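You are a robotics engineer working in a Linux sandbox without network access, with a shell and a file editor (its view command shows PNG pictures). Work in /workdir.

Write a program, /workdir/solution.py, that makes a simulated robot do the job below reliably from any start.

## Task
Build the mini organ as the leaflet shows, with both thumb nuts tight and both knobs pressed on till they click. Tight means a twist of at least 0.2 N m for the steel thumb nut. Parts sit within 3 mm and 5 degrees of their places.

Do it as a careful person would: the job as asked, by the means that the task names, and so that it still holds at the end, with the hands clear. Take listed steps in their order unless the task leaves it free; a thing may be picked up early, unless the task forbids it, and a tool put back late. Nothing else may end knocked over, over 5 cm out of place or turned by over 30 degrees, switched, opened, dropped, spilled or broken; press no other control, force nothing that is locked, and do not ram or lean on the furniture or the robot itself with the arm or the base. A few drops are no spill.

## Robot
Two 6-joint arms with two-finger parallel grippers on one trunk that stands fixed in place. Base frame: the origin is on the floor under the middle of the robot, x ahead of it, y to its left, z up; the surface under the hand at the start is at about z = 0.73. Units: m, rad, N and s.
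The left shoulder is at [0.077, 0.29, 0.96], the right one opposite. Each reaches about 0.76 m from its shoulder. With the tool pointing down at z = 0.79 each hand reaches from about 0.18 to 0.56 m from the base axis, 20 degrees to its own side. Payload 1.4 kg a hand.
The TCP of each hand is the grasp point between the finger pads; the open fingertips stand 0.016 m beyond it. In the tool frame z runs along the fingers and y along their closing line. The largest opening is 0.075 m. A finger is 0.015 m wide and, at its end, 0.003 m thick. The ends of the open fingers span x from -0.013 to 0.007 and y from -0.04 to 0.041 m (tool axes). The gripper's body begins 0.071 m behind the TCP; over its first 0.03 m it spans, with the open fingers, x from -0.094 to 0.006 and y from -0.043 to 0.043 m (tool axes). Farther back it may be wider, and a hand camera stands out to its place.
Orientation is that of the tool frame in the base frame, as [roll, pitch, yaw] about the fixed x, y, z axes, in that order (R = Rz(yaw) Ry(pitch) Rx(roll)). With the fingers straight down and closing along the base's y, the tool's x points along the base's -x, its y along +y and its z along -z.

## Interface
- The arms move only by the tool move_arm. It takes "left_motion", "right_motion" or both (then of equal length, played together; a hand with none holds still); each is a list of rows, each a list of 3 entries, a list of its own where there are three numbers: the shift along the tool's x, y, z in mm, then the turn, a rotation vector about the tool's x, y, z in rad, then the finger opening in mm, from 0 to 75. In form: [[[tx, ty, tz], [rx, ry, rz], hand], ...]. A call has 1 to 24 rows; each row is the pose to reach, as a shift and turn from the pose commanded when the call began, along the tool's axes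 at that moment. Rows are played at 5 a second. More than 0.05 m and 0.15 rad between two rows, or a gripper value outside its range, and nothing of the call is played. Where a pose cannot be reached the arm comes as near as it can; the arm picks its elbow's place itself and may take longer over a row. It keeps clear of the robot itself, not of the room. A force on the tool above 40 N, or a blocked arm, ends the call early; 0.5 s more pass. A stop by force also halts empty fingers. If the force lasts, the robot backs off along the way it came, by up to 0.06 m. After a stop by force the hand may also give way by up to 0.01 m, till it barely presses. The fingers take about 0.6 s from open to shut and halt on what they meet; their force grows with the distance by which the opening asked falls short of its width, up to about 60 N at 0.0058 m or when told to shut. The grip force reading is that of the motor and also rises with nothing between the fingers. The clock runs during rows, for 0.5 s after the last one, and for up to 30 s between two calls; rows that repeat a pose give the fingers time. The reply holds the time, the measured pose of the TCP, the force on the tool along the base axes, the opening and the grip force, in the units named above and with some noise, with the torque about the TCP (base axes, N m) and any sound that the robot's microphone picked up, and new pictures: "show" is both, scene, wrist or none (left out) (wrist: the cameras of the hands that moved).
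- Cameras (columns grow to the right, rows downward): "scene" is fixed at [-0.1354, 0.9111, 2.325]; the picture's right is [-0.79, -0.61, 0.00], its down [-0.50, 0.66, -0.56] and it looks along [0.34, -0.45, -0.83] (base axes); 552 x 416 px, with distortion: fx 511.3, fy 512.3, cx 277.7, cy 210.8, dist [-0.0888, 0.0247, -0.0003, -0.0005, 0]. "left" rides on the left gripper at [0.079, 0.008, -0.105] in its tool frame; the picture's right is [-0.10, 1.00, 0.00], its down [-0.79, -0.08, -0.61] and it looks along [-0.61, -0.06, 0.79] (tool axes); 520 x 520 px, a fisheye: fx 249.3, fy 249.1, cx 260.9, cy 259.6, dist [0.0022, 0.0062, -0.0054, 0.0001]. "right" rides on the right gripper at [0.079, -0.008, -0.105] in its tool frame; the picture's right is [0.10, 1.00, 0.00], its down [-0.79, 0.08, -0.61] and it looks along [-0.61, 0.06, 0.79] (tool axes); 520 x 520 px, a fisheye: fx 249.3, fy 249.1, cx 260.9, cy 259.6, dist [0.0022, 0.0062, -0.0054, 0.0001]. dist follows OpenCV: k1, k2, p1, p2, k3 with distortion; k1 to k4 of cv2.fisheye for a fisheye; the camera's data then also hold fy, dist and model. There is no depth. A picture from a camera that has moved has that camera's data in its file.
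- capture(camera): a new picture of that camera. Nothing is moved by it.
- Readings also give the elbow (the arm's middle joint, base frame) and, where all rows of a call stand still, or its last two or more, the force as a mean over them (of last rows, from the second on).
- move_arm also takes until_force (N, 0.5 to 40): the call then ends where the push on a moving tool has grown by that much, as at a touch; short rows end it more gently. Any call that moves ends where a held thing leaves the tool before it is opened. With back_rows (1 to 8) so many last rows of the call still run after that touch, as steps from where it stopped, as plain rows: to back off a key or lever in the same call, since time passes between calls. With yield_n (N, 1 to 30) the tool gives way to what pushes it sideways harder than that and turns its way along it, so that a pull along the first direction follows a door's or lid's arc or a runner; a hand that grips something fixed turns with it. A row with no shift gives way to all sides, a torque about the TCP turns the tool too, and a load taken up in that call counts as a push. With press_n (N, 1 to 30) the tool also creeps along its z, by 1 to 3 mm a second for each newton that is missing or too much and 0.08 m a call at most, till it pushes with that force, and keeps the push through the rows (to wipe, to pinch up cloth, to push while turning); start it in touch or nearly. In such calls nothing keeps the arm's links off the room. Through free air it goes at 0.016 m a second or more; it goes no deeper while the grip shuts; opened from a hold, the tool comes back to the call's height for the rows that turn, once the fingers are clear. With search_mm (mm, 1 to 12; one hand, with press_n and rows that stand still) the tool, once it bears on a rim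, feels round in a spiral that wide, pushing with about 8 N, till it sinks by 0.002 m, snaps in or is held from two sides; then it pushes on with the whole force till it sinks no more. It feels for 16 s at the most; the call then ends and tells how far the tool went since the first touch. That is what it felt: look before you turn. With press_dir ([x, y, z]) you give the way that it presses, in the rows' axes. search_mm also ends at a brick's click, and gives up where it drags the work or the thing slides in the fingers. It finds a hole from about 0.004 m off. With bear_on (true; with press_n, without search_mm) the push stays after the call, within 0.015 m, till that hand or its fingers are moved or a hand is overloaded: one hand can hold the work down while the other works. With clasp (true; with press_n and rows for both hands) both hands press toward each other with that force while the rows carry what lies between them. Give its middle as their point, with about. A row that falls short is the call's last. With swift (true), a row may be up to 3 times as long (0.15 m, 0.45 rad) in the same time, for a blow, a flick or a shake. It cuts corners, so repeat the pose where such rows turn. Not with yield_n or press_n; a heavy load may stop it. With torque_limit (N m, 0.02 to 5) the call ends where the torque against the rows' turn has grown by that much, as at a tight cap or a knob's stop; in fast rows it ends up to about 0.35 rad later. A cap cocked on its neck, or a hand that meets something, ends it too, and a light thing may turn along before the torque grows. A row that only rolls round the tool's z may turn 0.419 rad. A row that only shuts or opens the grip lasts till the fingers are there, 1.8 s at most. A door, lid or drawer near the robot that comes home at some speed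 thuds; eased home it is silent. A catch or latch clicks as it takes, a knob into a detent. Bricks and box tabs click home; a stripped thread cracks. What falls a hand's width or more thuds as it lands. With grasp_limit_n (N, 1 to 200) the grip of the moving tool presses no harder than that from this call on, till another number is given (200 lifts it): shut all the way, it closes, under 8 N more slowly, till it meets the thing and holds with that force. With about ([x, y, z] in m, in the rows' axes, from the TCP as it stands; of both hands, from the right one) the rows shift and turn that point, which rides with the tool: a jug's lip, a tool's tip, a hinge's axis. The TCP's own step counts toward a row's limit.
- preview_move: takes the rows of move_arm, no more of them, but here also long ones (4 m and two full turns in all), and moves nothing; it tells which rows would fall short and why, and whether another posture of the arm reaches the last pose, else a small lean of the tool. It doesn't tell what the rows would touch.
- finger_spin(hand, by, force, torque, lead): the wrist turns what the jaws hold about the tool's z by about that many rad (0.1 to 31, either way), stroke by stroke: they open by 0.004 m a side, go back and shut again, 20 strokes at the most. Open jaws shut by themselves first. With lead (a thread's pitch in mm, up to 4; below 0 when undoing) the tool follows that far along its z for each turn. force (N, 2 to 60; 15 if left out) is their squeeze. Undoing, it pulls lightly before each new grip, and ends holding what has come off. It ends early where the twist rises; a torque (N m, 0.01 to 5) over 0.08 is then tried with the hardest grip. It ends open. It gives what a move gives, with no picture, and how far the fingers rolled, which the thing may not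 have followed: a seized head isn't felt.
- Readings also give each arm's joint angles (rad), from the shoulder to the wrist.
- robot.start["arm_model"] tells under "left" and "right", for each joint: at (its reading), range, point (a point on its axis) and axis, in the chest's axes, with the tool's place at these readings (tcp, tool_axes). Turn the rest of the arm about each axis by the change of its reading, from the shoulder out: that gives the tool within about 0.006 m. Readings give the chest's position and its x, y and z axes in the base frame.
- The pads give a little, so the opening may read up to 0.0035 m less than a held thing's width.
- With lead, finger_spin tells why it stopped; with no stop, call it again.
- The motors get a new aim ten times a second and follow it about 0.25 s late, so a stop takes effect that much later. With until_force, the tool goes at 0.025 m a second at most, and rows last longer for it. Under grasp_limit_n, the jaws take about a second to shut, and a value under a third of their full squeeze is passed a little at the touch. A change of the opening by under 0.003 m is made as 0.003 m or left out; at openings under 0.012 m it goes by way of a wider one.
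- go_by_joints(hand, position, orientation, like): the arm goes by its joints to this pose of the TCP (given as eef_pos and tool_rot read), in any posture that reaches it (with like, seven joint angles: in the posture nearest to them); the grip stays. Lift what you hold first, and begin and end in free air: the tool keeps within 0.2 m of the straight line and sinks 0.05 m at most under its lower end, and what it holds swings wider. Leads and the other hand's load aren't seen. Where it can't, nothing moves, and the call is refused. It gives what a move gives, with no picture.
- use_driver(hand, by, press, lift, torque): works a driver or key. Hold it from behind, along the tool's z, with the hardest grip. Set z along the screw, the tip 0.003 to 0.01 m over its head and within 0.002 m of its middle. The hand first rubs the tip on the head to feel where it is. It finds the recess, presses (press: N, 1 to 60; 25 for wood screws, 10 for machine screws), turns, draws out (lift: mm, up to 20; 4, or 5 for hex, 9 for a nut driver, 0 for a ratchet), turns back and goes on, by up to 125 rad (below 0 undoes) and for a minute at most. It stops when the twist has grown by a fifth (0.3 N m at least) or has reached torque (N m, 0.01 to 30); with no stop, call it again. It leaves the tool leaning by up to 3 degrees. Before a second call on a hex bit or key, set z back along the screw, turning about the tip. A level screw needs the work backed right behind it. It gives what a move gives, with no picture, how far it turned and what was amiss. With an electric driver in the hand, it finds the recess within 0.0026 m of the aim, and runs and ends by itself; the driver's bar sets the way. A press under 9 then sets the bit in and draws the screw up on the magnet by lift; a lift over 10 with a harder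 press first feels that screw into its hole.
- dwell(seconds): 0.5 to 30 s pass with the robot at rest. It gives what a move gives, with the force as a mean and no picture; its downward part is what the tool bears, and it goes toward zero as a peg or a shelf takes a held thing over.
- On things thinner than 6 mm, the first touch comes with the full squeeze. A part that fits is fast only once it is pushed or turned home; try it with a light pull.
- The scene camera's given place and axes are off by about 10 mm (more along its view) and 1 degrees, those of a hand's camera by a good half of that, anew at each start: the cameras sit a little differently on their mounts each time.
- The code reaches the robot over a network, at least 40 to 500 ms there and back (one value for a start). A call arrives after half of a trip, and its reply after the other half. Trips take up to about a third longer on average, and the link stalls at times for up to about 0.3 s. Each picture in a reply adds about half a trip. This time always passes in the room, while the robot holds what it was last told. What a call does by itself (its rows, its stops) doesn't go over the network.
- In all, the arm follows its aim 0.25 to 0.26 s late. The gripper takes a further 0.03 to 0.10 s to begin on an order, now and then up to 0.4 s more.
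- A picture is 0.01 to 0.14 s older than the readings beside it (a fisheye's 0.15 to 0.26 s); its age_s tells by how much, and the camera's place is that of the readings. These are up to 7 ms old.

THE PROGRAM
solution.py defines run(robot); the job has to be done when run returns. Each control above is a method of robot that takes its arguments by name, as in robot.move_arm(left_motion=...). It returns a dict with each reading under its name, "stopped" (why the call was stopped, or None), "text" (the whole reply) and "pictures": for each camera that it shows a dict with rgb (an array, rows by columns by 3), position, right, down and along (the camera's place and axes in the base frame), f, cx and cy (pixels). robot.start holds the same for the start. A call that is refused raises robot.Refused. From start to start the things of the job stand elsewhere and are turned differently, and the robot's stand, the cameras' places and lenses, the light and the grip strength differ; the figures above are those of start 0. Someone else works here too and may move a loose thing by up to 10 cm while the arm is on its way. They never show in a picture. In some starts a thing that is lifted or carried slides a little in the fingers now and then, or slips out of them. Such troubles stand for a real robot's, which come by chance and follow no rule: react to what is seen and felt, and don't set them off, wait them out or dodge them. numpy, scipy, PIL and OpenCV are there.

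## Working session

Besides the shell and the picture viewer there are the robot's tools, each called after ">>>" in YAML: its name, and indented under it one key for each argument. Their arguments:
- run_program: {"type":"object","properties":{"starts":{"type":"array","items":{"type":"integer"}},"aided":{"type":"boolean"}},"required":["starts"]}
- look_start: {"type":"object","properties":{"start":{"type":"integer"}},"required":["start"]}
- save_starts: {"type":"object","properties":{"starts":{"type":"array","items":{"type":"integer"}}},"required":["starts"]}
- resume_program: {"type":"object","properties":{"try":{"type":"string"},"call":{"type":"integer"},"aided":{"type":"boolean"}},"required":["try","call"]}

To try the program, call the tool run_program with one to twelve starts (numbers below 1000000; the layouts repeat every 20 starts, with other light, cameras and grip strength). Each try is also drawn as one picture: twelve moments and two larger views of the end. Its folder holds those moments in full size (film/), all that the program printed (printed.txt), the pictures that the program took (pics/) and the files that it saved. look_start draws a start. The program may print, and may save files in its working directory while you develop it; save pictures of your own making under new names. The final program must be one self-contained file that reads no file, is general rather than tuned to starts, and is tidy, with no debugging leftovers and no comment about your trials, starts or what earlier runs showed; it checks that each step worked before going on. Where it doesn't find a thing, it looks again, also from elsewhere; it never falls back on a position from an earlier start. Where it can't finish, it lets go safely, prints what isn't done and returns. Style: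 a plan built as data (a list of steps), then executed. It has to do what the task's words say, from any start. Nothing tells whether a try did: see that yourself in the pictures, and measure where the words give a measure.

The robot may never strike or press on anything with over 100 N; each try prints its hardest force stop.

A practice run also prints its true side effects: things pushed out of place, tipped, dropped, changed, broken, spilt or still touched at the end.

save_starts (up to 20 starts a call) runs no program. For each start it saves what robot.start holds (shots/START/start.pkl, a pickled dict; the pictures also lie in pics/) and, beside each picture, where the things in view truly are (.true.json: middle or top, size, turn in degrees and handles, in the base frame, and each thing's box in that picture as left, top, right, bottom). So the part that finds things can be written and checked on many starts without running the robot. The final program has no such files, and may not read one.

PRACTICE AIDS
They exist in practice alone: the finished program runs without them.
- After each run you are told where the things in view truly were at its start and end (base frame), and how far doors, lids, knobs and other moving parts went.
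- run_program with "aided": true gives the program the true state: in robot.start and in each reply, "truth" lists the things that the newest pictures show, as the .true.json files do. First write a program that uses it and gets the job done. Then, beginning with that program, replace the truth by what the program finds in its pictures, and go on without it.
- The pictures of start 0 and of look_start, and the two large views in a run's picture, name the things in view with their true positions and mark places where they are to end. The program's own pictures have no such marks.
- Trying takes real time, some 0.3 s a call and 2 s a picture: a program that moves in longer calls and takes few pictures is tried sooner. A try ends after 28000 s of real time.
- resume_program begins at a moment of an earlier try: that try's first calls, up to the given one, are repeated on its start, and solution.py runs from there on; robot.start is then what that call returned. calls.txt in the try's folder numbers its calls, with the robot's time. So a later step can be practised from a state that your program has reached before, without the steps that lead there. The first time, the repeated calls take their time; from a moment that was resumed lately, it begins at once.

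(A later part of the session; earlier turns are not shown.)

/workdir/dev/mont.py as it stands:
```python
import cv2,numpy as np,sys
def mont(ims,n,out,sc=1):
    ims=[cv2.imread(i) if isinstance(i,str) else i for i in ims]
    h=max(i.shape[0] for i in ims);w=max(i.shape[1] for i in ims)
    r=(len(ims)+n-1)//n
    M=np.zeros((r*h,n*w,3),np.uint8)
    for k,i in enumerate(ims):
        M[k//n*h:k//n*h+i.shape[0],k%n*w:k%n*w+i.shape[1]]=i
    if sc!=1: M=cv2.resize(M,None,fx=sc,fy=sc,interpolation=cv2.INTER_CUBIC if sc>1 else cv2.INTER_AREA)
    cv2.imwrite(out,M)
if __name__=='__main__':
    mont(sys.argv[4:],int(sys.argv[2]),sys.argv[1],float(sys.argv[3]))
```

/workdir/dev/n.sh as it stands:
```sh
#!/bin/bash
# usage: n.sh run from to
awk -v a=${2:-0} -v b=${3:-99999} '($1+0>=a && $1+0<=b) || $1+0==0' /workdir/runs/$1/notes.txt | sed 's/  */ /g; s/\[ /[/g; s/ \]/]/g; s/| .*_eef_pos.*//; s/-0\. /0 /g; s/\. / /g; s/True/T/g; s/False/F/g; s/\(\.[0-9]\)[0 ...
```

```bash
cd /workdir/dev; cat > st.sh <<'EOF'
#!/bin/bash
# st.sh run 'step words' : notes of one step
./n.sh $1 | awk -v k="$2" '/STEP/{p=index($0,k)>0} p'
EOF
chmod +x st.sh; for s in 61 73 70; do echo == $s; W=135 ./st.sh 016_start$s "contact strip" | grep -v " pick "; done; for r in ../runs/01[356]_*; do echo -n "$(basename $r | sed 's/_start/./') "; W=135 ./st.sh $(basename $r) "contact strip" | grep -B1 "SEATED strip" | sed 's/.*carry .. .* at/ at/; s/.*SEATED strip//' | tr '\n' ' ' | cut -c1-170; echo; done | grep .
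```

```text
== 61
 40 136 STEP lay the contact strip in
 40 136 PLAN ('strip', [236.0, 73.0], 'left', 'cost 1.7', [0.0, 0.0, 1.0], 'pitch 5', F)
 47 158 shut [0 -0.4 1 0.4 -0.1 0.] gap 13.1 of 13.8 14.4
 48 164 carry TT [-0.1 -0.1 -1.6 -0.8 -0.3 -0.5] at [-0.8 -0.1 31.5 -0.6 -0.7 -0.7]
 49 166 carry TT [-0.1 -0.3 -1.7 -0.8 -0.6 -0.5] at [-0.9 0.1 6.4 0.1 0.1 -0.2]
 50 167 carry TT [-0.1 -0.4 -1.7 -0.7 -0.8 -0.5] at [0.1 0.3 6 0.1 -0.3 0.]
 51 169 carry TT [0 -0.4 -1.6 -1.2 -1 -0.6] at [1.3 -0.7 1.9 -0.6 -0.2 0.]
 53 173 SEATED strip T [-0.1 -0.4 -1.4 -0.7 -0.1 0.2]
== 73
 71 219 STEP lay the contact strip in
 71 219 PLAN ('strip', [371.0, 364.0], 'left', 'cost 0.0', [0.0, 0.0, 1.0], 'pitch 5', F)
 76 235 shut [1.6 1.9 0.1 -0.2 0 -0.] gap 12.9 of 13.8 15.2
 78 245 carry TT [0 -1.8 -2.3 1.4 0.3 -0.2] at [0.6 -0.5 30.3 1.1 0.2 -0.3]
 79 247 carry TT [0 -1.7 -2.5 1.3 0.4 -0.2] at [0.7 1.4 7.7 0.2 0.1 -0.1]
 80 249 carry TT [0 -1.7 -2.7 0.9 0.4 -0.2] at [0.5 1.6 5.9 -0.1 0.2 -0.1]
 81 250 carry TT [-0.1 -1.4 -2.6 1 0.4 -0.2] at [0.2 -1.1 4.3 0 0.1 -0.1]
 82 252 carry TT [-0.1 -1.4 -2.5 1.4 0.6 -0.2] at [-1.6 0.1 1.8 0.6 0.5 0.1]
 84 255 SEATED strip T [-0.4 0 -1.6 0.8 0 0.3]
== 70
 79 264 STEP lay the contact strip in
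 79 264 PLAN ('strip', [372.0, 317.0], 'left', 'cost 0.0', [0.0, 0.0, 1.0], 'pitch 5', F)
 84 280 shut [-1.5 0.8 0.2 -0.2 -0.1 -0.2] gap 13.0 of 13.8 15.1
 86 290 carry TT [0 -1.3 -1 -0.8 -0.2 0.] at [0.8 1.1 32.6 -0.9 -0.4 0.2]
 87 292 carry TT [0 -1.5 -1 -0.7 -0.3 -0.] at [-0.1 -0.3 7.8 -0.2 -0.3 0.]
 88 293 carry TT [0 -1.6 -1.1 -0.5 -0.2 -0.] at [-1.2 -0.3 0.7 0.2 0.2 -0.]
 90 297 SEATED strip T [-1.3 0.1 3.2 0.8 -0.1 -0.2]
 96 308 SEATED strip T [-1 0 4.6 0.3 -0.1 -0.]
 96 308 STUCK the strip is not on its seat
 96 308 PLAN ('strip', [326.0, -8.0], 'right', 'cost 0.7', [0.0, 0.0, 1.0], 'pitch 5', F)
103 328 shut [-0.4 -1.1 -1.9 0.2 -0.2 0.] gap 14.3 of 13.8 15.4
104 330 carry TT [0 0 0.2 1.2 0.6 0.6] at [0.3 -2 28 0.8 0.7 0.6]
105 332 carry TT [0 0.3 -0.4 1.5 0.4 0.5] at [0.3 -0.3 5.6 0.2 0 -0.]
106 334 carry TT [0 0.4 -1 1.8 0.4 0.5] at [0.5 -0.1 1.2 0.3 -0.2 -0.]
108 338 SEATED strip T [-0.7 0 0 -0.5 -0.1 0.]
013.42  at [1.5 -0.8 1.7 -0.7 -0.6 0.1]  T [0.1 -0.3 -2.4 -1 -0.1 0.1] 
013.43  at [-0.4 -0.1 -0.6 -0.3 0.2 -0.1]  T [-0.4 -0.1 0.2 0.4 0 -0.2] 
013.46  at [0.1 -0.2 -0.8 -0.3 0 0.2]  T [0.3 -0.3 0.6 0.7 0 -0.1] 
013.48  at [0.2 -1.4 -0.7 -0.2 0.1 0.2]  T [0.2 0.1 1.1 -0.2 0.1 0.2] 
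013.49  at [1.1 1.5 1.9 0.6 -0.3 0.]  T [-0.1 0.9 -2.2 0.8 -0.1 -0.] 
013.50  at [-0.4 -1.4 -0.5 -0.5 -0.1 -0.]  T [-0.7 -0.5 0.8 0.4 -0.1 -0.2] 
013.52 
013.54  at [-0.8 -0.2 -0.8 -0.3 0.3 -0.1]  T [-0.5 -0.3 0.4 0.4 -0.1 -0.] 
013.56  at [0.5 1.3 -2.1 -0.1 0 0.1]  T [0.3 0.4 0 0.6 -0.1 0.2] 
013.57  at [-0.4 0.5 0.4 0 0.1 0.2]  T [-0.6 0.1 1.2 -0.9 0 -0.] 
013.58 
013.59  at [0.4 1.6 -0.5 0.2 0 -0.1]  T [0.1 0.1 1.1 0 0.1 -0.1] 
015.1  at [-0.7 0.5 -0.8 -0.2 0 0.]  T [-0.6 0.2 0.1 0.5 -0.1 -0.1] 
015.11  at [-0.6 -0.1 -0.8 -0.5 -0.1 -0.1]  T [-0.1 -0.6 -0.5 -0.5 0 0.2] 
015.48  at [2.2 0 2.2 -0.1 -0.4 0.3]  T [0.3 0.1 -1.7 -0.7 -0.1 0.2] 
015.49  at [0.3 0 -1.3 0.4 -0.2 -0.1]  T [0 0.1 -0.5 -0.2 0 -0.1] 
015.52  at [-0.7 -0.5 -0.8 -0.8 -0.5 0.1]  T [-0.5 -0.2 0.8 0.6 0 -0.1] 
015.54  at [0.8 1.2 0 0 0.2 0.1]  T [0.5 0.3 0.2 0.6 0 0.] 
016.60  at [-0.3 -0.8 -0.8 0.1 -0.1 0.]  T [-0.4 -0.3 -0.7 -0.3 -0.1 0.] 
016.61  at [1.3 -0.7 1.9 -0.6 -0.2 0.]  T [-0.1 -0.4 -1.4 -0.7 -0.1 0.2] 
016.64  at [0.1 0 -0.8 0.3 -0.3 -0.1]  T [-0.1 0.1 -0.3 -0.4 0 -0.2] 
016.65  at [0.8 0 1.9 0.6 -0.4 -0.1]  T [0.1 0.1 -0.6 -0.3 0 0.2] 
016.67  at [-0.3 0.8 -0.5 0.4 -0.4 -0.1]  T [-0.6 0.5 1.6 -0.8 0 0.1] 
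016.68  at [-0.8 0.2 -0.2 -0.2 -0.3 -0.2]  T [-0.6 -0.1 0.6 0.6 0 -0.1] 
016.70  at [-1.2 -0.3 0.7 0.2 0.2 -0.]  T [-1.3 0.1 3.2 0.8 -0.1 -0.2]  T [-1 0 4.6 0.3 -0.1 -0.] --  at [0.5 -0.1 1.2 0.3 -0.2 -0.]  T [-0.7 0 0 -0.5 -0.1 0.] 
016.71  at [-0.8 0.2 -0.5 -0.4 -0.1 0.]  T [-0.2 -0.3 -0.2 -0.1 0 0.3] 
016.73  at [-1.6 0.1 1.8 0.6 0.5 0.1]  T [-0.4 0 -1.6 0.8 0 0.3] 
016.75  at [-0.3 -0.4 -0.5 -0.3 -0.2 0.1]  T [0.7 -0.5 0.6 0 0.2 -0.] 
016.78  at [0.8 -1.2 0.5 -0.3 -0.2 -0.1]  T [0 -0.5 2.4 0.9 0.1 0.1] 
016.79  at [-1 -0.4 1.6 0.8 0.5 0.4]  T [0 -0.1 1.8 -0.4 0.1 0.4] 
```

```bash
cd /workdir/dev; W=120 ./st.sh 016_start67 "left thumb" | grep -v " pick " | head -90; echo; W=120 ./st.sh 016_start67 "right thumb" | grep -v " pick " | head -50
```

```text
271 839 STEP screw the left thumb nut tight
271 839 PLAN ('nut', [320.0, 264.0], 'left', 'cost 0.0', [0.0, 0.0, 4.0], 'pitch 0', F)
276 858 shut [-1.2 0 -0.6 0 -0.2 -0.2] gap 23.6 of 24.0 59.0
277 864 carry TF [1.3 0.1 0.9 -0.1 -0.1 -0.] at [-0.8 0.1 34.8 0 0 -0.2]
278 866 carry TF [1.3 0 1 -0.3 -0.1 -0.] at [-10.9 -21.9 11.9 -0.5 -0.1 0.3]
280 871 carry TF [1.3 0 1.1 -0.4 -0.1 -0.] at [-12.3 -21 -0.3 -0.2 -0.2 -0.3]
280 871 touch 73.9 [-0.3, 1.3, 3.9]
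282 876 carry TF [1.2 -0.1 1.3 -0.5 -0.2 -0.] at [-1.8 -0.5 11.9 -0.2 -0.2 -0.3]
283 878 carry TF [1.2 0 1.2 -0.6 -0.2 -0.] at [0.9 0.7 12.8 -0.2 0 0.2]
285 882 carry TF [1.1 0 1.2 -0.7 -0.2 -0.] at [1.4 -0.4 8.8 -0.3 -0.1 0.1]
285 882 touch 82.8 [0.5, -0.2, 5.2]
285 882 RUB nut [1.4 0.3 8.8]
288 892 carry TF [1.2 0 1.6 -0.7 -0.2 -0.] at [7.3 -1.4 5.9 -0.5 -1.3 -0.1]
288 892 touch 79.6 [2.5, -0.6, 4.1]
290 896 STROKES left 1.2 -2.3
291 898 NUT not seen
292 900 NUT not seen
293 903 NUT not seen
294 905 STUCK the nut has come off its stud
294 905 search [408.4 28.1] ['nut']
295 910 search [468.4 118.1] ['nut']
296 916 things + ['knob on its side'] - []
296 916 verify knob on its side [620.1 126.5]
297 922 things + ['knob on its side'] - ['knob on its side']
297 922 verify knob on its side [620.4 127.2]
298 926 verify knob on its side [620.9 127.]
299 930 verify knob on its side [621 127.]
300 936 things + [] - ['knob on its side']
300 936 PLAN ('nut', [272.0, 364.0], 'left', 'cost 0.0', [0.0, 0.0, 4.0], 'pitch 0', F)
305 954 shut [0 -0.3 -0.3 0 -0.2 0.] gap 22.3 of 24.0 58.5
307 961 carry TF [0.4 0.2 0.8 -0.1 0 -0.] at [1.7 1 35.3 0 0.3 0.5]
308 964 carry TF [0.4 0.2 0.9 -0.2 0 -0.] at [-11.7 -21.3 13.3 -0.2 0 -0.]
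310 968 carry TF [0.3 0.1 0.9 -0.3 0.1 -0.] at [-13.6 -23.5 6.5 -0.6 -0.1 0.]
310 968 touch 80.8 [-0.1, 0.0, 4.9]
312 973 carry TF [2.1 -0.1 -2 -0.3 0.8 -0.] at [-6.9 -8 13.4 -1.5 0.6 -0.6]
313 976 carry TF [2.1 -0.1 -1.9 -0.4 0.8 -0.] at [-6.9 -7.5 13 -1.6 1.1 -0.5]
314 978 carry TF [2.1 -0.1 -1.9 -0.5 0.8 -0.] at [-7 -7.4 13 -1.5 1.2 -0.1]
316 982 carry TF [2 -0.1 -1.9 -0.6 0.9 -0.] at [-6.5 -7.1 12.1 -1.7 1.3 -0.1]
316 982 touch 89.2 [-0.2, -4.6, 6.4]
316 982 RUB nut [-2.1 -9.4 12.1]
319 992 carry TF [2 -0.1 -1.8 -0.6 0.9 0.] at [-5.2 8.1 12.5 1.4 1.6 -0.2]
319 992 touch 89.6 [-2.5, -0.8, 5.9]
319 992 NOT ON nut [-8.5 4.5 12.5]
321 996 carry TF [2 -0.1 -1.8 -0.7 0.8 0.] at [2 17 14.3 3.2 0.4 0.1]
322 999 carry TF [2 -0.1 -1.7 -0.7 0.8 0.] at [1.2 16.3 14.8 3.2 0.5 0.1]
323 1001 carry TF [1.9 -0.1 -1.7 -0.8 0.8 0.] at [1.1 16.2 14.8 2.9 0.3 0.1]
325 1005 carry TF [1.9 -0.2 -1.6 -0.8 0.8 0.] at [1 16.7 14.4 3 0.1 0.1]
325 1005 touch 91.2 [-0.6, 1.3, 10.2]
325 1005 RUB nut [-7.5 14.9 14.4]
328 1015 carry TF [1.9 -0.1 -1.5 -0.8 0.7 0.] at [-0.4 15.4 14.4 2.8 0 -0.6]
328 1015 touch 91.1 [-4.4, 3.7, 7.9]
328 1015 NOT ON nut [-8 13.2 14.4]
330 1020 carry TF [1.9 -0.1 -1.5 -0.9 0.7 0.] at [-0.1 15.3 15.2 2.5 -0.1 -0.]
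331 1022 carry TF [1.8 -0.1 -1.5 -0.9 0.7 0.] at [0.1 15.3 15.2 2.6 0 0.1]
332 1024 carry TF [1.8 -0.1 -1.4 -0.9 0.6 0.] at [0 15.2 15.4 2.7 0 0.2]
334 1028 carry TF [1.8 -0.1 -1.3 -0.9 0.6 0.] at [0 15 15 2.5 0 0.3]
334 1028 touch 91.6 [-2.5, 5.0, 11.3]
334 1028 RUB nut [-7.5 13 15.]
337 1038 carry TF [1.7 -0.1 -1.3 -0.9 0.6 0.] at [-2.7 13.9 14.9 2.1 0.7 0.2]
337 1038 touch 91.4 [-0.5, 5.0, 11.2]
337 1038 NOT ON nut [-9.3 10.7 14.9]
339 1043 carry TF [1.7 -0.2 -1.2 -0.9 0.6 0.] at [-2.3 13.8 15.8 3.3 1.3 0.3]
340 1045 carry TF [1.7 -0.1 -1.2 -0.9 0.6 0.] at [-2.6 13.9 15.7 3.2 1.2 0.2]
341 1047 carry TF [1.6 -0.1 -1.2 -1 0.6 0.] at [-2.7 13.8 15.8 3.2 1.2 0.2]
343 1051 carry TF [1.6 -0.1 -1.1 -1 0.6 0.] at [-2.8 13.9 15.1 3 1 0.1]
343 1051 touch 91.5 [-0.5, 4.9, 14.4]
343 1051 RUB nut [-9.4 10.7 15.1]
346 1061 carry TF [1.5 -0.1 -1.1 -1 0.6 0.] at [-9.7 0.7 14.1 0.8 1.4 -0.6]
346 1061 touch 90.5 [-2.8, 1.9, 9.9]
346 1061 NOT ON nut [-8.7 -4.2 14.1]
347 1064 STUCK the nut does not go on
348 1070 carry TT [1.5 -0.1 -1 -0.9 0.6 0.] at [-64 93.5 -17.1 -0.8 0.8 -29.2]
351 1077 PLAN ('nut', [309.0, 85.0], 'left', 'cost 0.0', [0.0, 0.0, 4.0], 'pitch 0', F)
355 1088 shut [-0.5 -0.3 -0.9 -0.1 -0.2 0.2] gap 22.2 of 24.0 59.0
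356 1091 STOP move_arm stopped in row 8 (left hand): the held thing left the tool; the commanded pose is now the measure
356 1091 STUCK the nut has slipped out of the fingers
356 1091 FAILED screw the left thumb nut tight

356 1091 STEP screw the right thumb nut tight
356 1091 search [308.4 86.1] ['nut']
357 1093 things + ['nut'] - []
357 1093 verify nut [302.7 104.6]
358 1100 verify nut [302.7 104.8]
359 1106 verify nut [302.5 104.7]
360 1110 search [368.4 176.1] ['nut']
361 1119 search [248.4 176.1] ['nut']
362 1124 search [248.4 -3.9] ['nut']
364 1133 search [368.4 -3.9] ['nut']
365 1137 PLAN ('nut', [303.0, 105.0], 'right', 'cost 2.0', [0.0, 0.0, 4.0], 'pitch 0', F)
369 1152 shut [-0.7 1 -2.1 -0.3 -0.1 0.2] gap 23.5 of 24.0 58.7
371 1159 carry FF [0.6 -0.3 2.1 -0.1 -0.1 0.] at [-2.4 -0.4 33 0 0.8 0.4]
372 1162 carry FF [0.6 -0.3 2.1 -0.1 -0.1 0.] at [-20 -0.3 35.6 0 -0.1 -0.2]
373 1164 carry TF [0.6 -0.5 2.3 0 -0.2 0.] at [-0.2 23.5 12.1 0 -0.4 -0.1]
375 1168 carry TF [0.6 -0.6 2.3 -0.2 -0.4 0.] at [-0.3 24 -1.3 -0.3 0 -0.]
375 1168 touch 71.6 [-1.4, -0.5, 1.6]
377 1173 carry TF [0.1 -0.3 3.3 -0.4 -0.7 -0.] at [-1.5 0.9 12.2 -0.1 0.1 0.]
378 1175 carry TF [0 -0.4 3.1 -0.4 -0.7 -0.] at [0.2 -0.5 11.9 0 -0.2 0.]
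380 1179 carry TF [0.1 -0.4 3.2 -0.6 -0.9 -0.] at [1.3 -0.7 8.5 -0.1 -0.2 0.]
380 1179 touch 80.6 [-1.5, -1.2, 4.0]
380 1179 RUB nut [1.3 -0.7 8.5]
383 1189 carry TF [0.1 -0.4 3.2 -0.6 -0.9 -0.] at [-1 0.2 0.2 -0.4 0.2 0.3]
383 1189 touch 72.3 [-0.7, 0.5, -0.1]
385 1193 STROKES right 2.2 -1.3
386 1196 NUT [0.1 -0.3 -0.4] [348.7 -75.8] -0.3
388 1206 slow T twist 0.05 gap 22.1 [1.2, 1.0, 10.3]
390 1210 NUT [0.1 -0.4 -2.] [348.6 -75.8] -0.4
392 1220 slow T twist 0.01 gap 23.1 [-1.0, 0.1, 6.0]
394 1224 NUT [0 -0.5 -3.4] [348.6 -75.8] -0.4
396 1232 slow T twist 0.03 gap 23.6 [1.3, 0.8, 8.2]
398 1237 NUT [0.1 -0.5 -3.3] [348.5 -75.9] -0.4
400 1246 slow T twist 0.04 gap 22.1 [0.0, 0.2, 8.3]
402 1251 NUT [0.1 -0.5 -3.4] [348.6 -75.8] -0.4
404 1259 slow T twist 0.01 gap 23.5 [0.0, 0.1, 7.7]
406 1264 NUT [0 -0.5 -3.3] [348.6 -75.8] -0.4
408 1273 slow T twist 0.03 gap 23.4 [0.7, -0.5, 8.5]
410 1277 NUT [0 -0.5 -3.] [348.6 -75.9] -0.4
412 1286 slow T twist 0.04 gap 22.1 [-0.4, 0.6, 7.6]
414 1290 NUT [0.1 -0.5 -3.3] [348.6 -75.9] -0.4
416 1300 slow T twist 0.05 gap 23.6 [-0.9, 0.1, 7.0]
418 1304 NUT [0.1 -0.5 -3.1] [348.6 -75.9] -0.4
420 1313 slow T twist 0.00 gap 23.3 [0.1, 0.8, 7.6]
422 1318 NUT [0.1 -0.5 -3.3] [348.6 -75.9] -0.4
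424 1327 slow T twist 0.01 gap 22.1 [-0.2, -0.7, 8.1]
426 1331 NUT [0.1 -0.5 -3.3] [348.6 -75.9] -0.4
428 1340 slow T twist 0.05 gap 23.5 [0.1, 0.0, 7.2]
430 1344 NUT [0.1 -0.5 -3.4] [348.6 -75.9] -0.4
432 1355 slow T twist -0.04 gap 23.5 [3.3, 1.0, 7.9]
434 1360 NUT [0.1 -0.6 -3.6] [348.6 -75.9] -0.4
```

```bash
cd /workdir/dev; python v.py -s 2 -n 3 -c 20,280,130,390 016.67:283,285,288,291,292,378,383,386,390
```

```text
016.67 283 [('nut', 'hand', '0.82 0.96 0.79 1.00 0.86 0.52'), ('cove', 'case', '0.95 0.84 0.99 0.50 0.64 0.35')]
016.67 285 [('nut', 'hand', '0.82 0.96 0.62 1.00 0.86 0.62'), ('cove', 'case', '0.94 0.85 0.99 0.50 0.63 1.59')]
016.67 288 [('nut', 'hand', '0.86 0.96 0.85 1.00 0.82 0.58'), ('cove', 'case', '0.36 0.63 0.93 0.50 0.62 3.80')]
016.67 291 [('cove', 'case', '0.33 0.70 0.97 0.00 0.51 4.50'), ('nut', 'case', '0.85 0.92 0.77 1.00 1.00 2.12')]
016.67 292 [('cove', 'case', '0.38 0.82 0.95 0.00 0.56 4.62'), ('nut', 'case', '0.92 0.96 0.92 1.00 1.00 0.41')]
016.67 378 [('cove', 'case', '0.92 0.86 1.00 0.50 0.67 1.00'), ('nut', 'hand', '0.64 0.91 0.80 1.00 0.86 0.52')]
016.67 383 [('cove', 'case', '0.90 0.88 0.98 0.50 0.65 2.14'), ('nut', 'hand', '0.69 0.92 0.87 1.00 0.86 0.47')]
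016.67 386 [('case', None, '0.61 0.48 0.98 0.50 0.29 0.80'), ('cove', 'case', '0.55 0.82 0.98 0.50 0.44 2.87'), ('nut', 'case', '0.58 0.96 1.00 1.00 0.95 4.94')]
016.67 390 [('case', None, '0.63 0.50 0.98 0.50 0.30 1.26'), ('cove', 'case', '0.58 0.84 0.98 0.50 0.43 2.25'), ('nut', 'case', '0.81 0.92 1.00 0.94 0.95 1.89')]
```

View /workdir/dev/v/a.png

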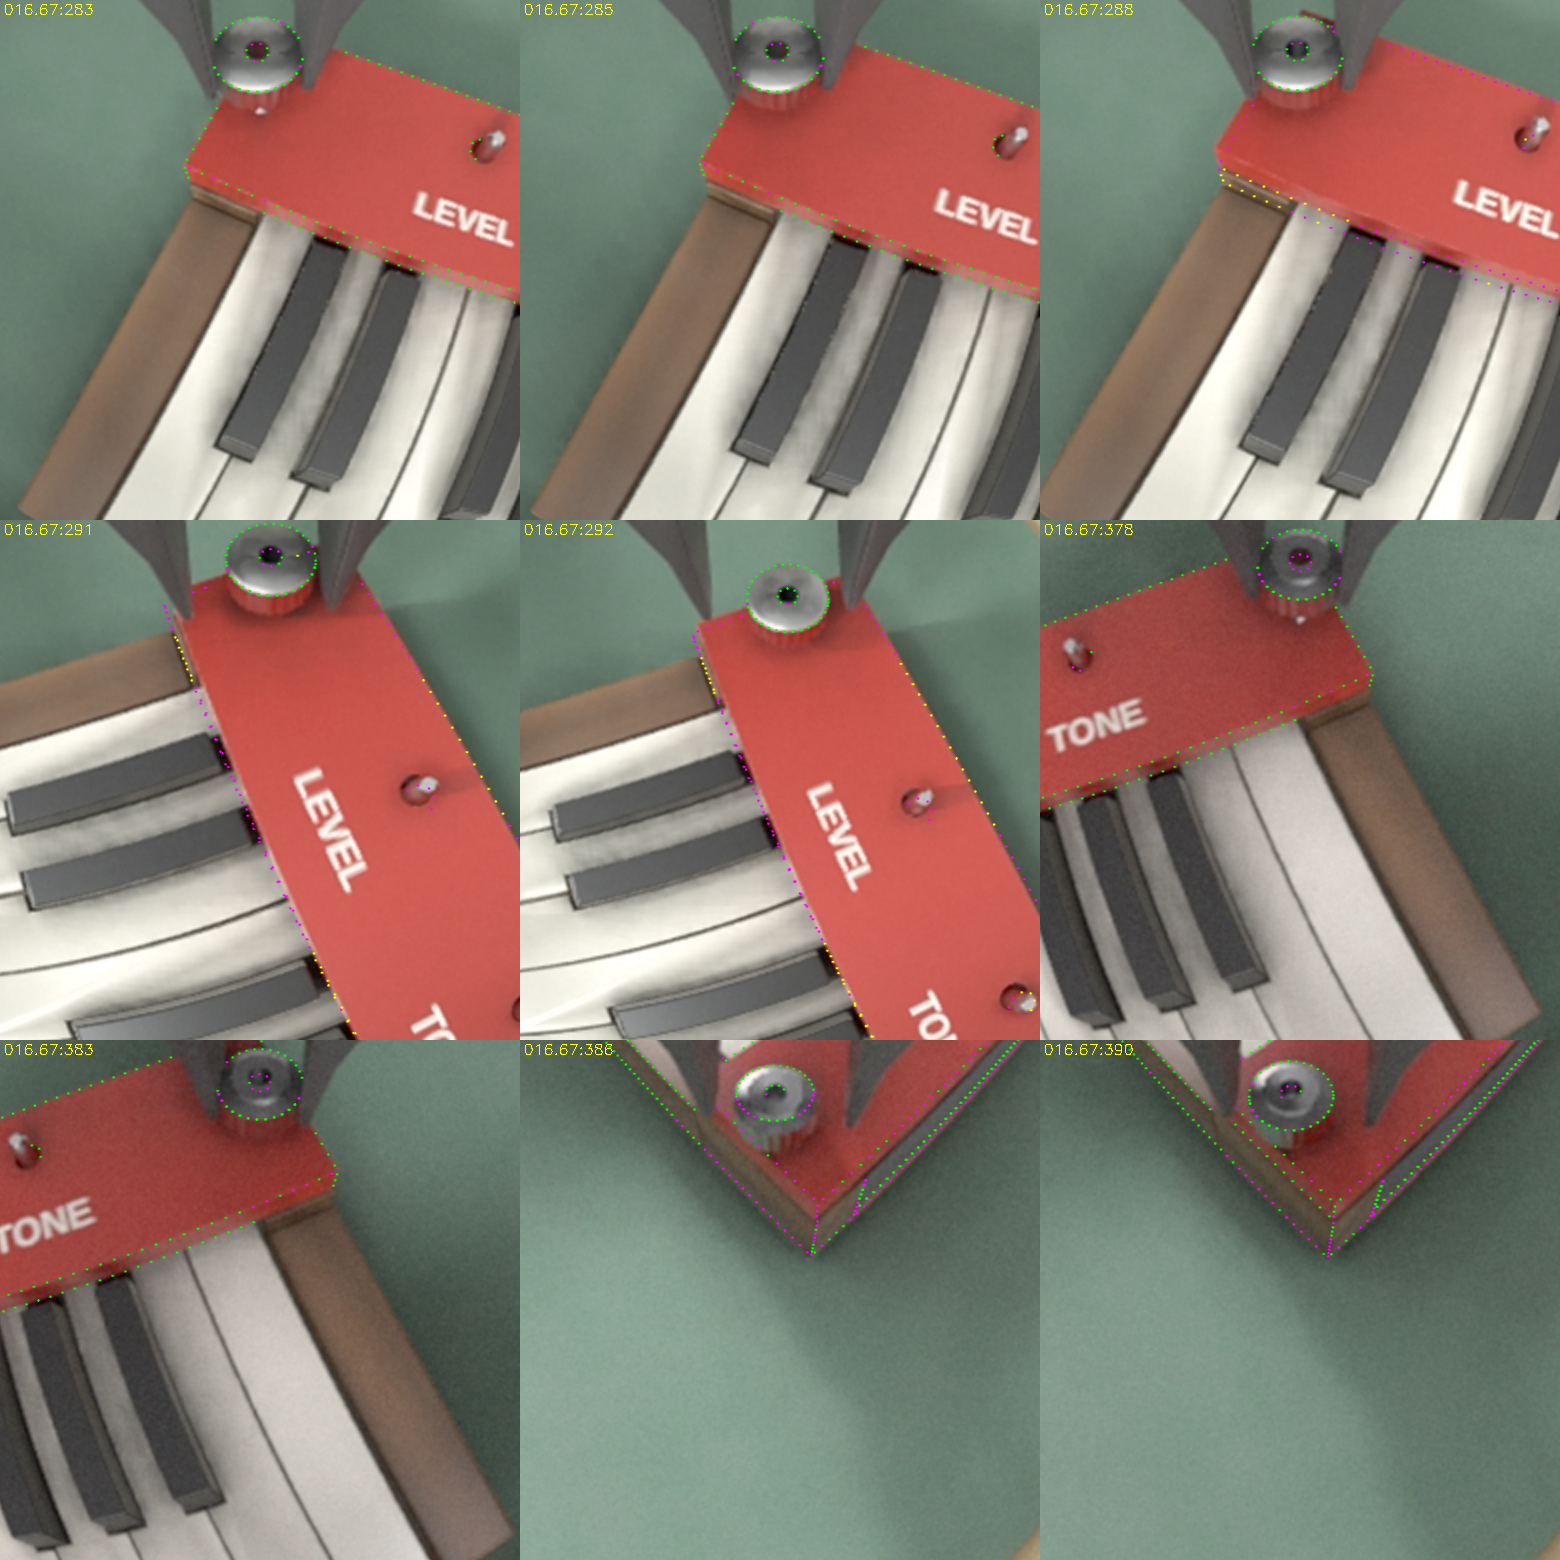

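```bash
cd /workdir/dev; W=120 ./st.sh 016_start68 "right thumb" | grep -v " pick " | head -32; for x in "68 F key" "68 G key" "71 F key" "71 B key"; do set -- $x; echo == $x; W=125 ./st.sh 016_start$1 "the $2 key" | grep -v " pick " | awk '/PLAN|shut|STUCK|SEATED|STOP/{print;n=0;next} n<7{print;n++}' | head -24; done
```

```text
431 1297 STEP screw the right thumb nut tight
431 1297 PLAN ('nut', [185.0, 451.0], 'left', 'cost 5.2', [0.0, 0.0, 4.0], 'pitch 0', F)
436 1311 shut [-0.9 0.5 0.4 -0.1 -0.3 0.2] gap 24.5 of 24.0 56.3
439 1322 carry TT [0.4 -0.7 -1 0.7 -0.6 0.] at [1.4 -2 33.3 0.2 -0.6 0.2]
440 1324 carry TT [0.3 -0.5 -1.4 1.3 -0.6 -0.] at [-10.1 -19.6 10.4 0.5 -0.1 -0.3]
442 1328 carry TT [0.4 -0.1 -1.5 2.1 -0.7 -0.1] at [-12.1 -20.9 2.3 0.8 -0.1 0.1]
442 1328 touch 79.1 [-0.5, 0.4, 3.3]
444 1333 carry TT [1.4 0 -3.3 3 -0.3 -0.1] at [-0.9 0.1 12.8 0.9 0.2 0.1]
446 1336 carry TT [1.4 0.3 -3.4 3.8 -0.4 -0.1] at [-0.9 0.4 8.5 0.9 -0.1 0.1]
446 1336 touch 87.2 [4.3, -4.3, 4.4]
446 1336 RUB nut [1 0.1 8.5]
449 1346 carry TT [1.4 0.5 -3.4 4.5 -0.5 -0.1] at [-6.5 1 8.5 1.2 0.6 0.2]
449 1346 touch 87.2 [0.3, 1.1, 3.3]
449 1346 NOT ON nut [6.2 2.4 8.5]
451 1350 carry TT [1.4 0.6 -3.6 5.1 -0.6 -0.] at [-3.6 1.4 13.1 1 -0.3 -0.1]
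452 1352 carry TT [1.4 0.7 -3.5 5.6 -0.7 -0.] at [-3.2 10.2 11.3 2.5 0.3 -0.2]
453 1354 carry TT [1.4 0.8 -3.5 6.1 -0.8 0.] at [-4.9 20.5 5.2 4.7 1 0.3]
455 1358 carry TT [1.5 1 -3.4 6.5 -0.9 0.] at [-8.4 32.2 3.3 7.5 1.3 -0.4]
455 1358 touch 81.9 [0.1, -0.6, 0.2]
457 1361 STROKES right 2.5 -1.0
463 1384 NUT not seen
464 1386 NUT not seen
465 1388 NUT not seen
466 1390 STUCK the nut has come off its stud
466 1390 search [448.8 -31.9] ['nut']
468 1398 things + ['nut'] - []
468 1398 verify nut [491.2 -90.]
469 1402 PLAN ('nut', [492.0, -90.0], 'right', 'cost 0.0', [0.0, 0.0, 4.0], 'pitch 0', F)
473 1413 shut [-0.6 0.7 -1.6 -0.1 -0.2 -0.2] gap 23.4 of 24.0 56.0
474 1418 carry TF [-0.3 0.8 1.4 0 0.3 0.] at [0.6 2.4 32.5 -0.1 -0.1 -0.4]
475 1420 carry TF [-0.3 0.9 1.4 0.2 0.4 -0.] at [-1.4 -25.1 13.2 -0.2 0.3 0.1]
477 1424 carry TF [-0.3 0.9 1.5 0.3 0.4 -0.] at [0.6 -23.8 0.2 0.1 0.1 0.1]
== 68 F key
 59 198 STEP put the F key on its pins
 59 198 PLAN ('C/F key', [239.0, 238.0], 'left', 'cost 1.4', [-12.0, 3.0, 6.0], 'pitch -20', F)
 63 210 shut [-0.7 -0.6 -1.7 -0.1 -0.3 -0.1] gap 15.7 of 16.6 56.3
 65 217 carry TT [1.3 0.1 1.8 -0.6 -0.2 -0.3] at [1.8 0.8 47.4 -0.5 -0.2 -0.4]
 66 219 carry TT [1.4 0.1 1.9 -0.7 -0.1 -0.3] at [0.9 1.1 24.6 0.1 0.1 0.1]
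 67 221 carry TT [1.4 0.1 1.8 -0.7 0 -0.3] at [-0.4 0.4 23.4 0.1 0.3 0.]
 68 224 carry TT [1.4 0.1 1.9 -0.7 0 -0.3] at [-0.2 0 14.3 0 0 -0.]
 69 226 carry TT [1.4 0.1 1.9 -0.7 0.1 -0.4] at [0.1 -0.7 9.1 0 -0.1 0.1]
 69 226 RUB C/F key [0.1 -0.7 9.1 0.1 -0.8 9.]
 71 233 carry TT [1.4 0.1 1.9 -0.7 0 -0.4] at [0.6 0.2 13.3 -0.3 -0.1 0.2]
 93 290 STUCK the C/F key does not go on
 96 300 carry TT [1.5 -0.2 1.7 -0.7 0.1 -0.7] at [-133.5 99 26.1 -0.2 0 -90.1]
 99 306 PLAN ('C/F key', [239.0, 184.0], 'left', 'cost 0.2', [-12.0, 3.0, 4.0], 'pitch 5', F)
103 317 shut [-0.9 0.7 -0.6 -0.3 0 -0.2] gap 15.7 of 16.6 55.7
106 326 carry TT [0.8 0.1 1.3 -0.5 0.1 -0.4] at [1.5 -0.1 47 -0.5 0.3 -0.5]
107 328 carry TT [0.7 0.1 1.5 -0.5 0.1 -0.4] at [0.3 1.6 25.3 -0.2 0.1 0.2]
108 330 carry TT [0.7 0.1 1.5 -0.6 0.1 -0.4] at [0.5 -0.5 23.5 -0.2 0.1 0.3]
109 332 carry TT [0.7 0.1 1.4 -0.4 -0.1 -0.4] at [-0.2 0 14.3 0.4 -0.3 0.1]
110 334 carry TT [0.8 0.1 1.4 -0.4 -0.1 -0.4] at [-0.3 -0.5 0.4 0.1 -0.2 -0.1]
112 338 SEATED C/F key T [-0.3 0.4 0.6 0.2 0.3 -0.3]
== 68 G key
122 366 STEP put the G key on its pins
122 366 PLAN ('D/G/A key', [259.0, 310.0], 'left', 'cost 1.3', [-12.0, 0.0, 6.0], 'pitch -20', F)
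126 378 shut [0.4 -0.7 -0.5 -0.1 0.1 0.2] gap 9.8 of 10.9 55.8
128 385 carry TT [-0.1 0.2 0.7 -0.3 -0.1 -0.1] at [1.4 0.1 49.3 -0.3 -0.8 -0.4]
129 387 carry TT [-0.1 0.2 0.9 -0.2 0.1 -0.3] at [-1.4 1.1 23.4 0.1 0.5 -0.]
130 389 carry TT [-0.1 0.1 1.1 -0.3 0.3 -0.4] at [1.2 -0.7 25.5 -0.2 0.1 0.1]
131 391 carry TT [-0.1 0.1 1.1 -0.3 0.3 -0.5] at [0.2 -0.6 23.7 -0.1 -0.1 0.2]
132 393 carry TT [-0.1 0.1 1 -0.3 0.3 -0.5] at [-0.2 0.1 13.4 0 -0.2 0.1]
133 395 carry TT [0 0.1 1.1 -0.3 0.3 -0.5] at [0 -0.3 8.3 0.1 0 0.1]
133 395 RUB D/G/A key [0 -0.2 8.3 0 -0.4 8.3]
159 463 STUCK the D/G/A key does not go on
160 469 carry TT [0 0.2 0.9 -0.4 0.4 -0.3] at [13 194.4 25.9 -0.3 0.6 -0.]
163 475 PLAN ('D/G/A key', [384.0, 256.0], 'left', 'cost 0.0', [-12.0, 0.0, 4.0], 'pitch 5', F)
167 486 shut [-0.4 0.1 -0.9 -0.3 -0.2 -0.1] gap 9.8 of 10.9 56.0
169 492 carry TT [0.7 0.2 1.1 0.2 -0.4 -0.2] at [1.1 0.7 48.9 -0.2 0 -0.1]
170 494 carry TT [0.7 0.1 1.2 0.1 -0.4 -0.3] at [0.1 0.9 25.2 0.3 0 -0.2]
171 496 carry TT [0.6 0.1 1.4 -0.2 -0.4 -0.4] at [-0.4 -0.5 14.2 -0.3 0 -0.1]
172 498 carry TT [0.7 0.1 1.4 -0.2 -0.4 -0.4] at [-0.1 -0.1 0 -0.1 0 0.]
174 502 SEATED D/G/A key T [0 0.2 -0.2 0.4 -0.2 -0.2]
== 71 F key
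 72 224 STEP put the F key on its pins
 72 224 PLAN ('C/F key', [259.0, 305.0], 'left', 'cost 1.3', [-12.0, 3.0, 6.0], 'pitch -20', F)
 76 234 shut [-1 0.2 -0.8 0.2 -0.3 -0.] gap 15.6 of 16.6 56.1
 78 241 carry TT [1.3 0.1 1.1 -0.4 -0.2 -0.2] at [-0.5 0.2 50.2 -0.3 0 -0.3]
 79 243 carry TT [1.3 0 1.1 -0.5 -0.1 -0.3] at [-0.4 0 25.9 -0.2 0 -0.]
 80 245 carry TT [1.3 0 1.2 -0.5 0.1 -0.3] at [-0.3 0.1 14 0 0.2 0.1]
 81 247 carry TT [1.4 0 1.2 -0.5 0.1 -0.3] at [0.3 -0.2 8.8 0.1 0.3 0.2]
 81 247 RUB C/F key [0.3 0 8.5 0.3 -0.3 9.]
 83 255 carry TT [1.3 0.1 1.2 -0.5 0.1 -0.4] at [0.4 0 13 0.1 0.3 0.1]
 84 257 carry TT [1.4 0.1 1.2 -0.5 0.1 -0.4] at [0.6 -0.4 8.5 0 0 0.2]
106 310 STUCK the C/F key does not go on
109 319 carry TT [1.4 0 1.1 -1 0.1 -0.4] at [145.6 46.6 25.9 0.3 0.4 91.2]
112 325 PLAN ('C/F key', [492.0, 147.0], 'left', 'cost 0.0', [-12.0, 3.0, 4.0], 'pitch 5', F)
116 335 shut [-1 -0.5 0.9 -0.2 0 -0.3] gap 15.4 of 16.6 56.0
119 344 carry TT [1 0.1 -0.8 -0.2 0.1 -0.4] at [0.5 1.4 50.6 -0.3 -0.1 -0.2]
120 346 carry TT [0.9 0 -0.8 -0.2 -0.1 -0.4] at [0.4 0.2 25 0.1 0 -0.1]
121 348 carry TT [0.9 0 -0.8 -0.2 -0.2 -0.4] at [-0.4 0 13.8 0.1 -0.2 -0.1]
122 350 carry TT [1.1 0 -0.8 -0.1 -0.2 -0.4] at [-0.3 -0.6 0.1 0 0.1 -0.1]
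124 353 SEATED C/F key T [-0.2 -0.3 0.3 0.1 0.2 -0.1]
== 71 B key
171 470 STEP put the B key on its pins
171 470 PLAN ('E/B key', [261.0, 417.0], 'left', 'cost 1.3', [-12.0, -3.0, 6.0], 'pitch -20', F)
175 482 shut [0 -0.5 -2 0.1 -0.4 -0.1] gap 15.6 of 16.6 56.0
177 489 carry TT [0.4 0 2.7 -0.4 0.1 -0.2] at [-2.6 0.7 48.8 -0.3 0.5 -0.5]
178 492 carry TT [0.4 0 2.6 -0.6 0 -0.2] at [-2.1 0.2 21.3 -0.1 0.2 0.3]
179 493 carry TT [0.4 0 2.7 -0.5 0 -0.2] at [0.5 -1.4 24.7 -0.3 0.1 0.1]
180 495 carry TT [0.4 0 2.7 -0.5 0 -0.2] at [0.6 -0.9 23.7 0 0.1 -0.]
181 497 carry TT [0.4 -0.1 2.6 -0.7 0 -0.2] at [-0.1 -0.1 14.3 -0.2 0.2 -0.1]
182 498 carry TT [0.4 -0.1 2.6 -0.6 -0.1 -0.2] at [0.9 0 9.7 0.4 -0.4 -0.]
182 498 RUB E/B key [0.9 0 10.1 0.9 0 9.4]
209 564 STUCK the E/B key does not go on
210 571 carry TT [0.4 0 2.7 -0.7 -0.3 -0.2] at [10.2 245.4 26.6 -0.2 -0.1 -14.1]
213 576 PLAN ('E/B key', [359.0, 280.0], 'left', 'cost 0.0', [-12.0, -3.0, 4.0], 'pitch 5', F)
217 586 shut [-1 -0.3 -0.6 0 -0.4 -0.] gap 15.4 of 16.6 55.2
219 593 carry TT [1.4 0.1 0.8 -0.1 -0.4 -0.2] at [-0.4 -1.3 48.7 -0.1 -0.1 -0.4]
220 595 carry TT [1.4 0 0.9 -0.2 -0.3 -0.3] at [-1.5 -0.5 24.5 0.1 0.3 -0.4]
221 597 carry TT [1.4 0 0.8 -0.1 -0.4 -0.3] at [0.8 0.8 23.5 0.2 0 0.2]
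222 599 carry TT [1.4 0 0.9 -0.1 -0.4 -0.3] at [0.2 0.8 13.7 -0.1 0.1 0.1]
223 601 carry TT [1.4 0.1 0.9 0.1 -0.4 -0.3] at [0.8 0.3 0.1 0 0.1 0.1]
225 605 SEATED E/B key T [0.4 0.5 0.5 0.5 0 0.1]
```

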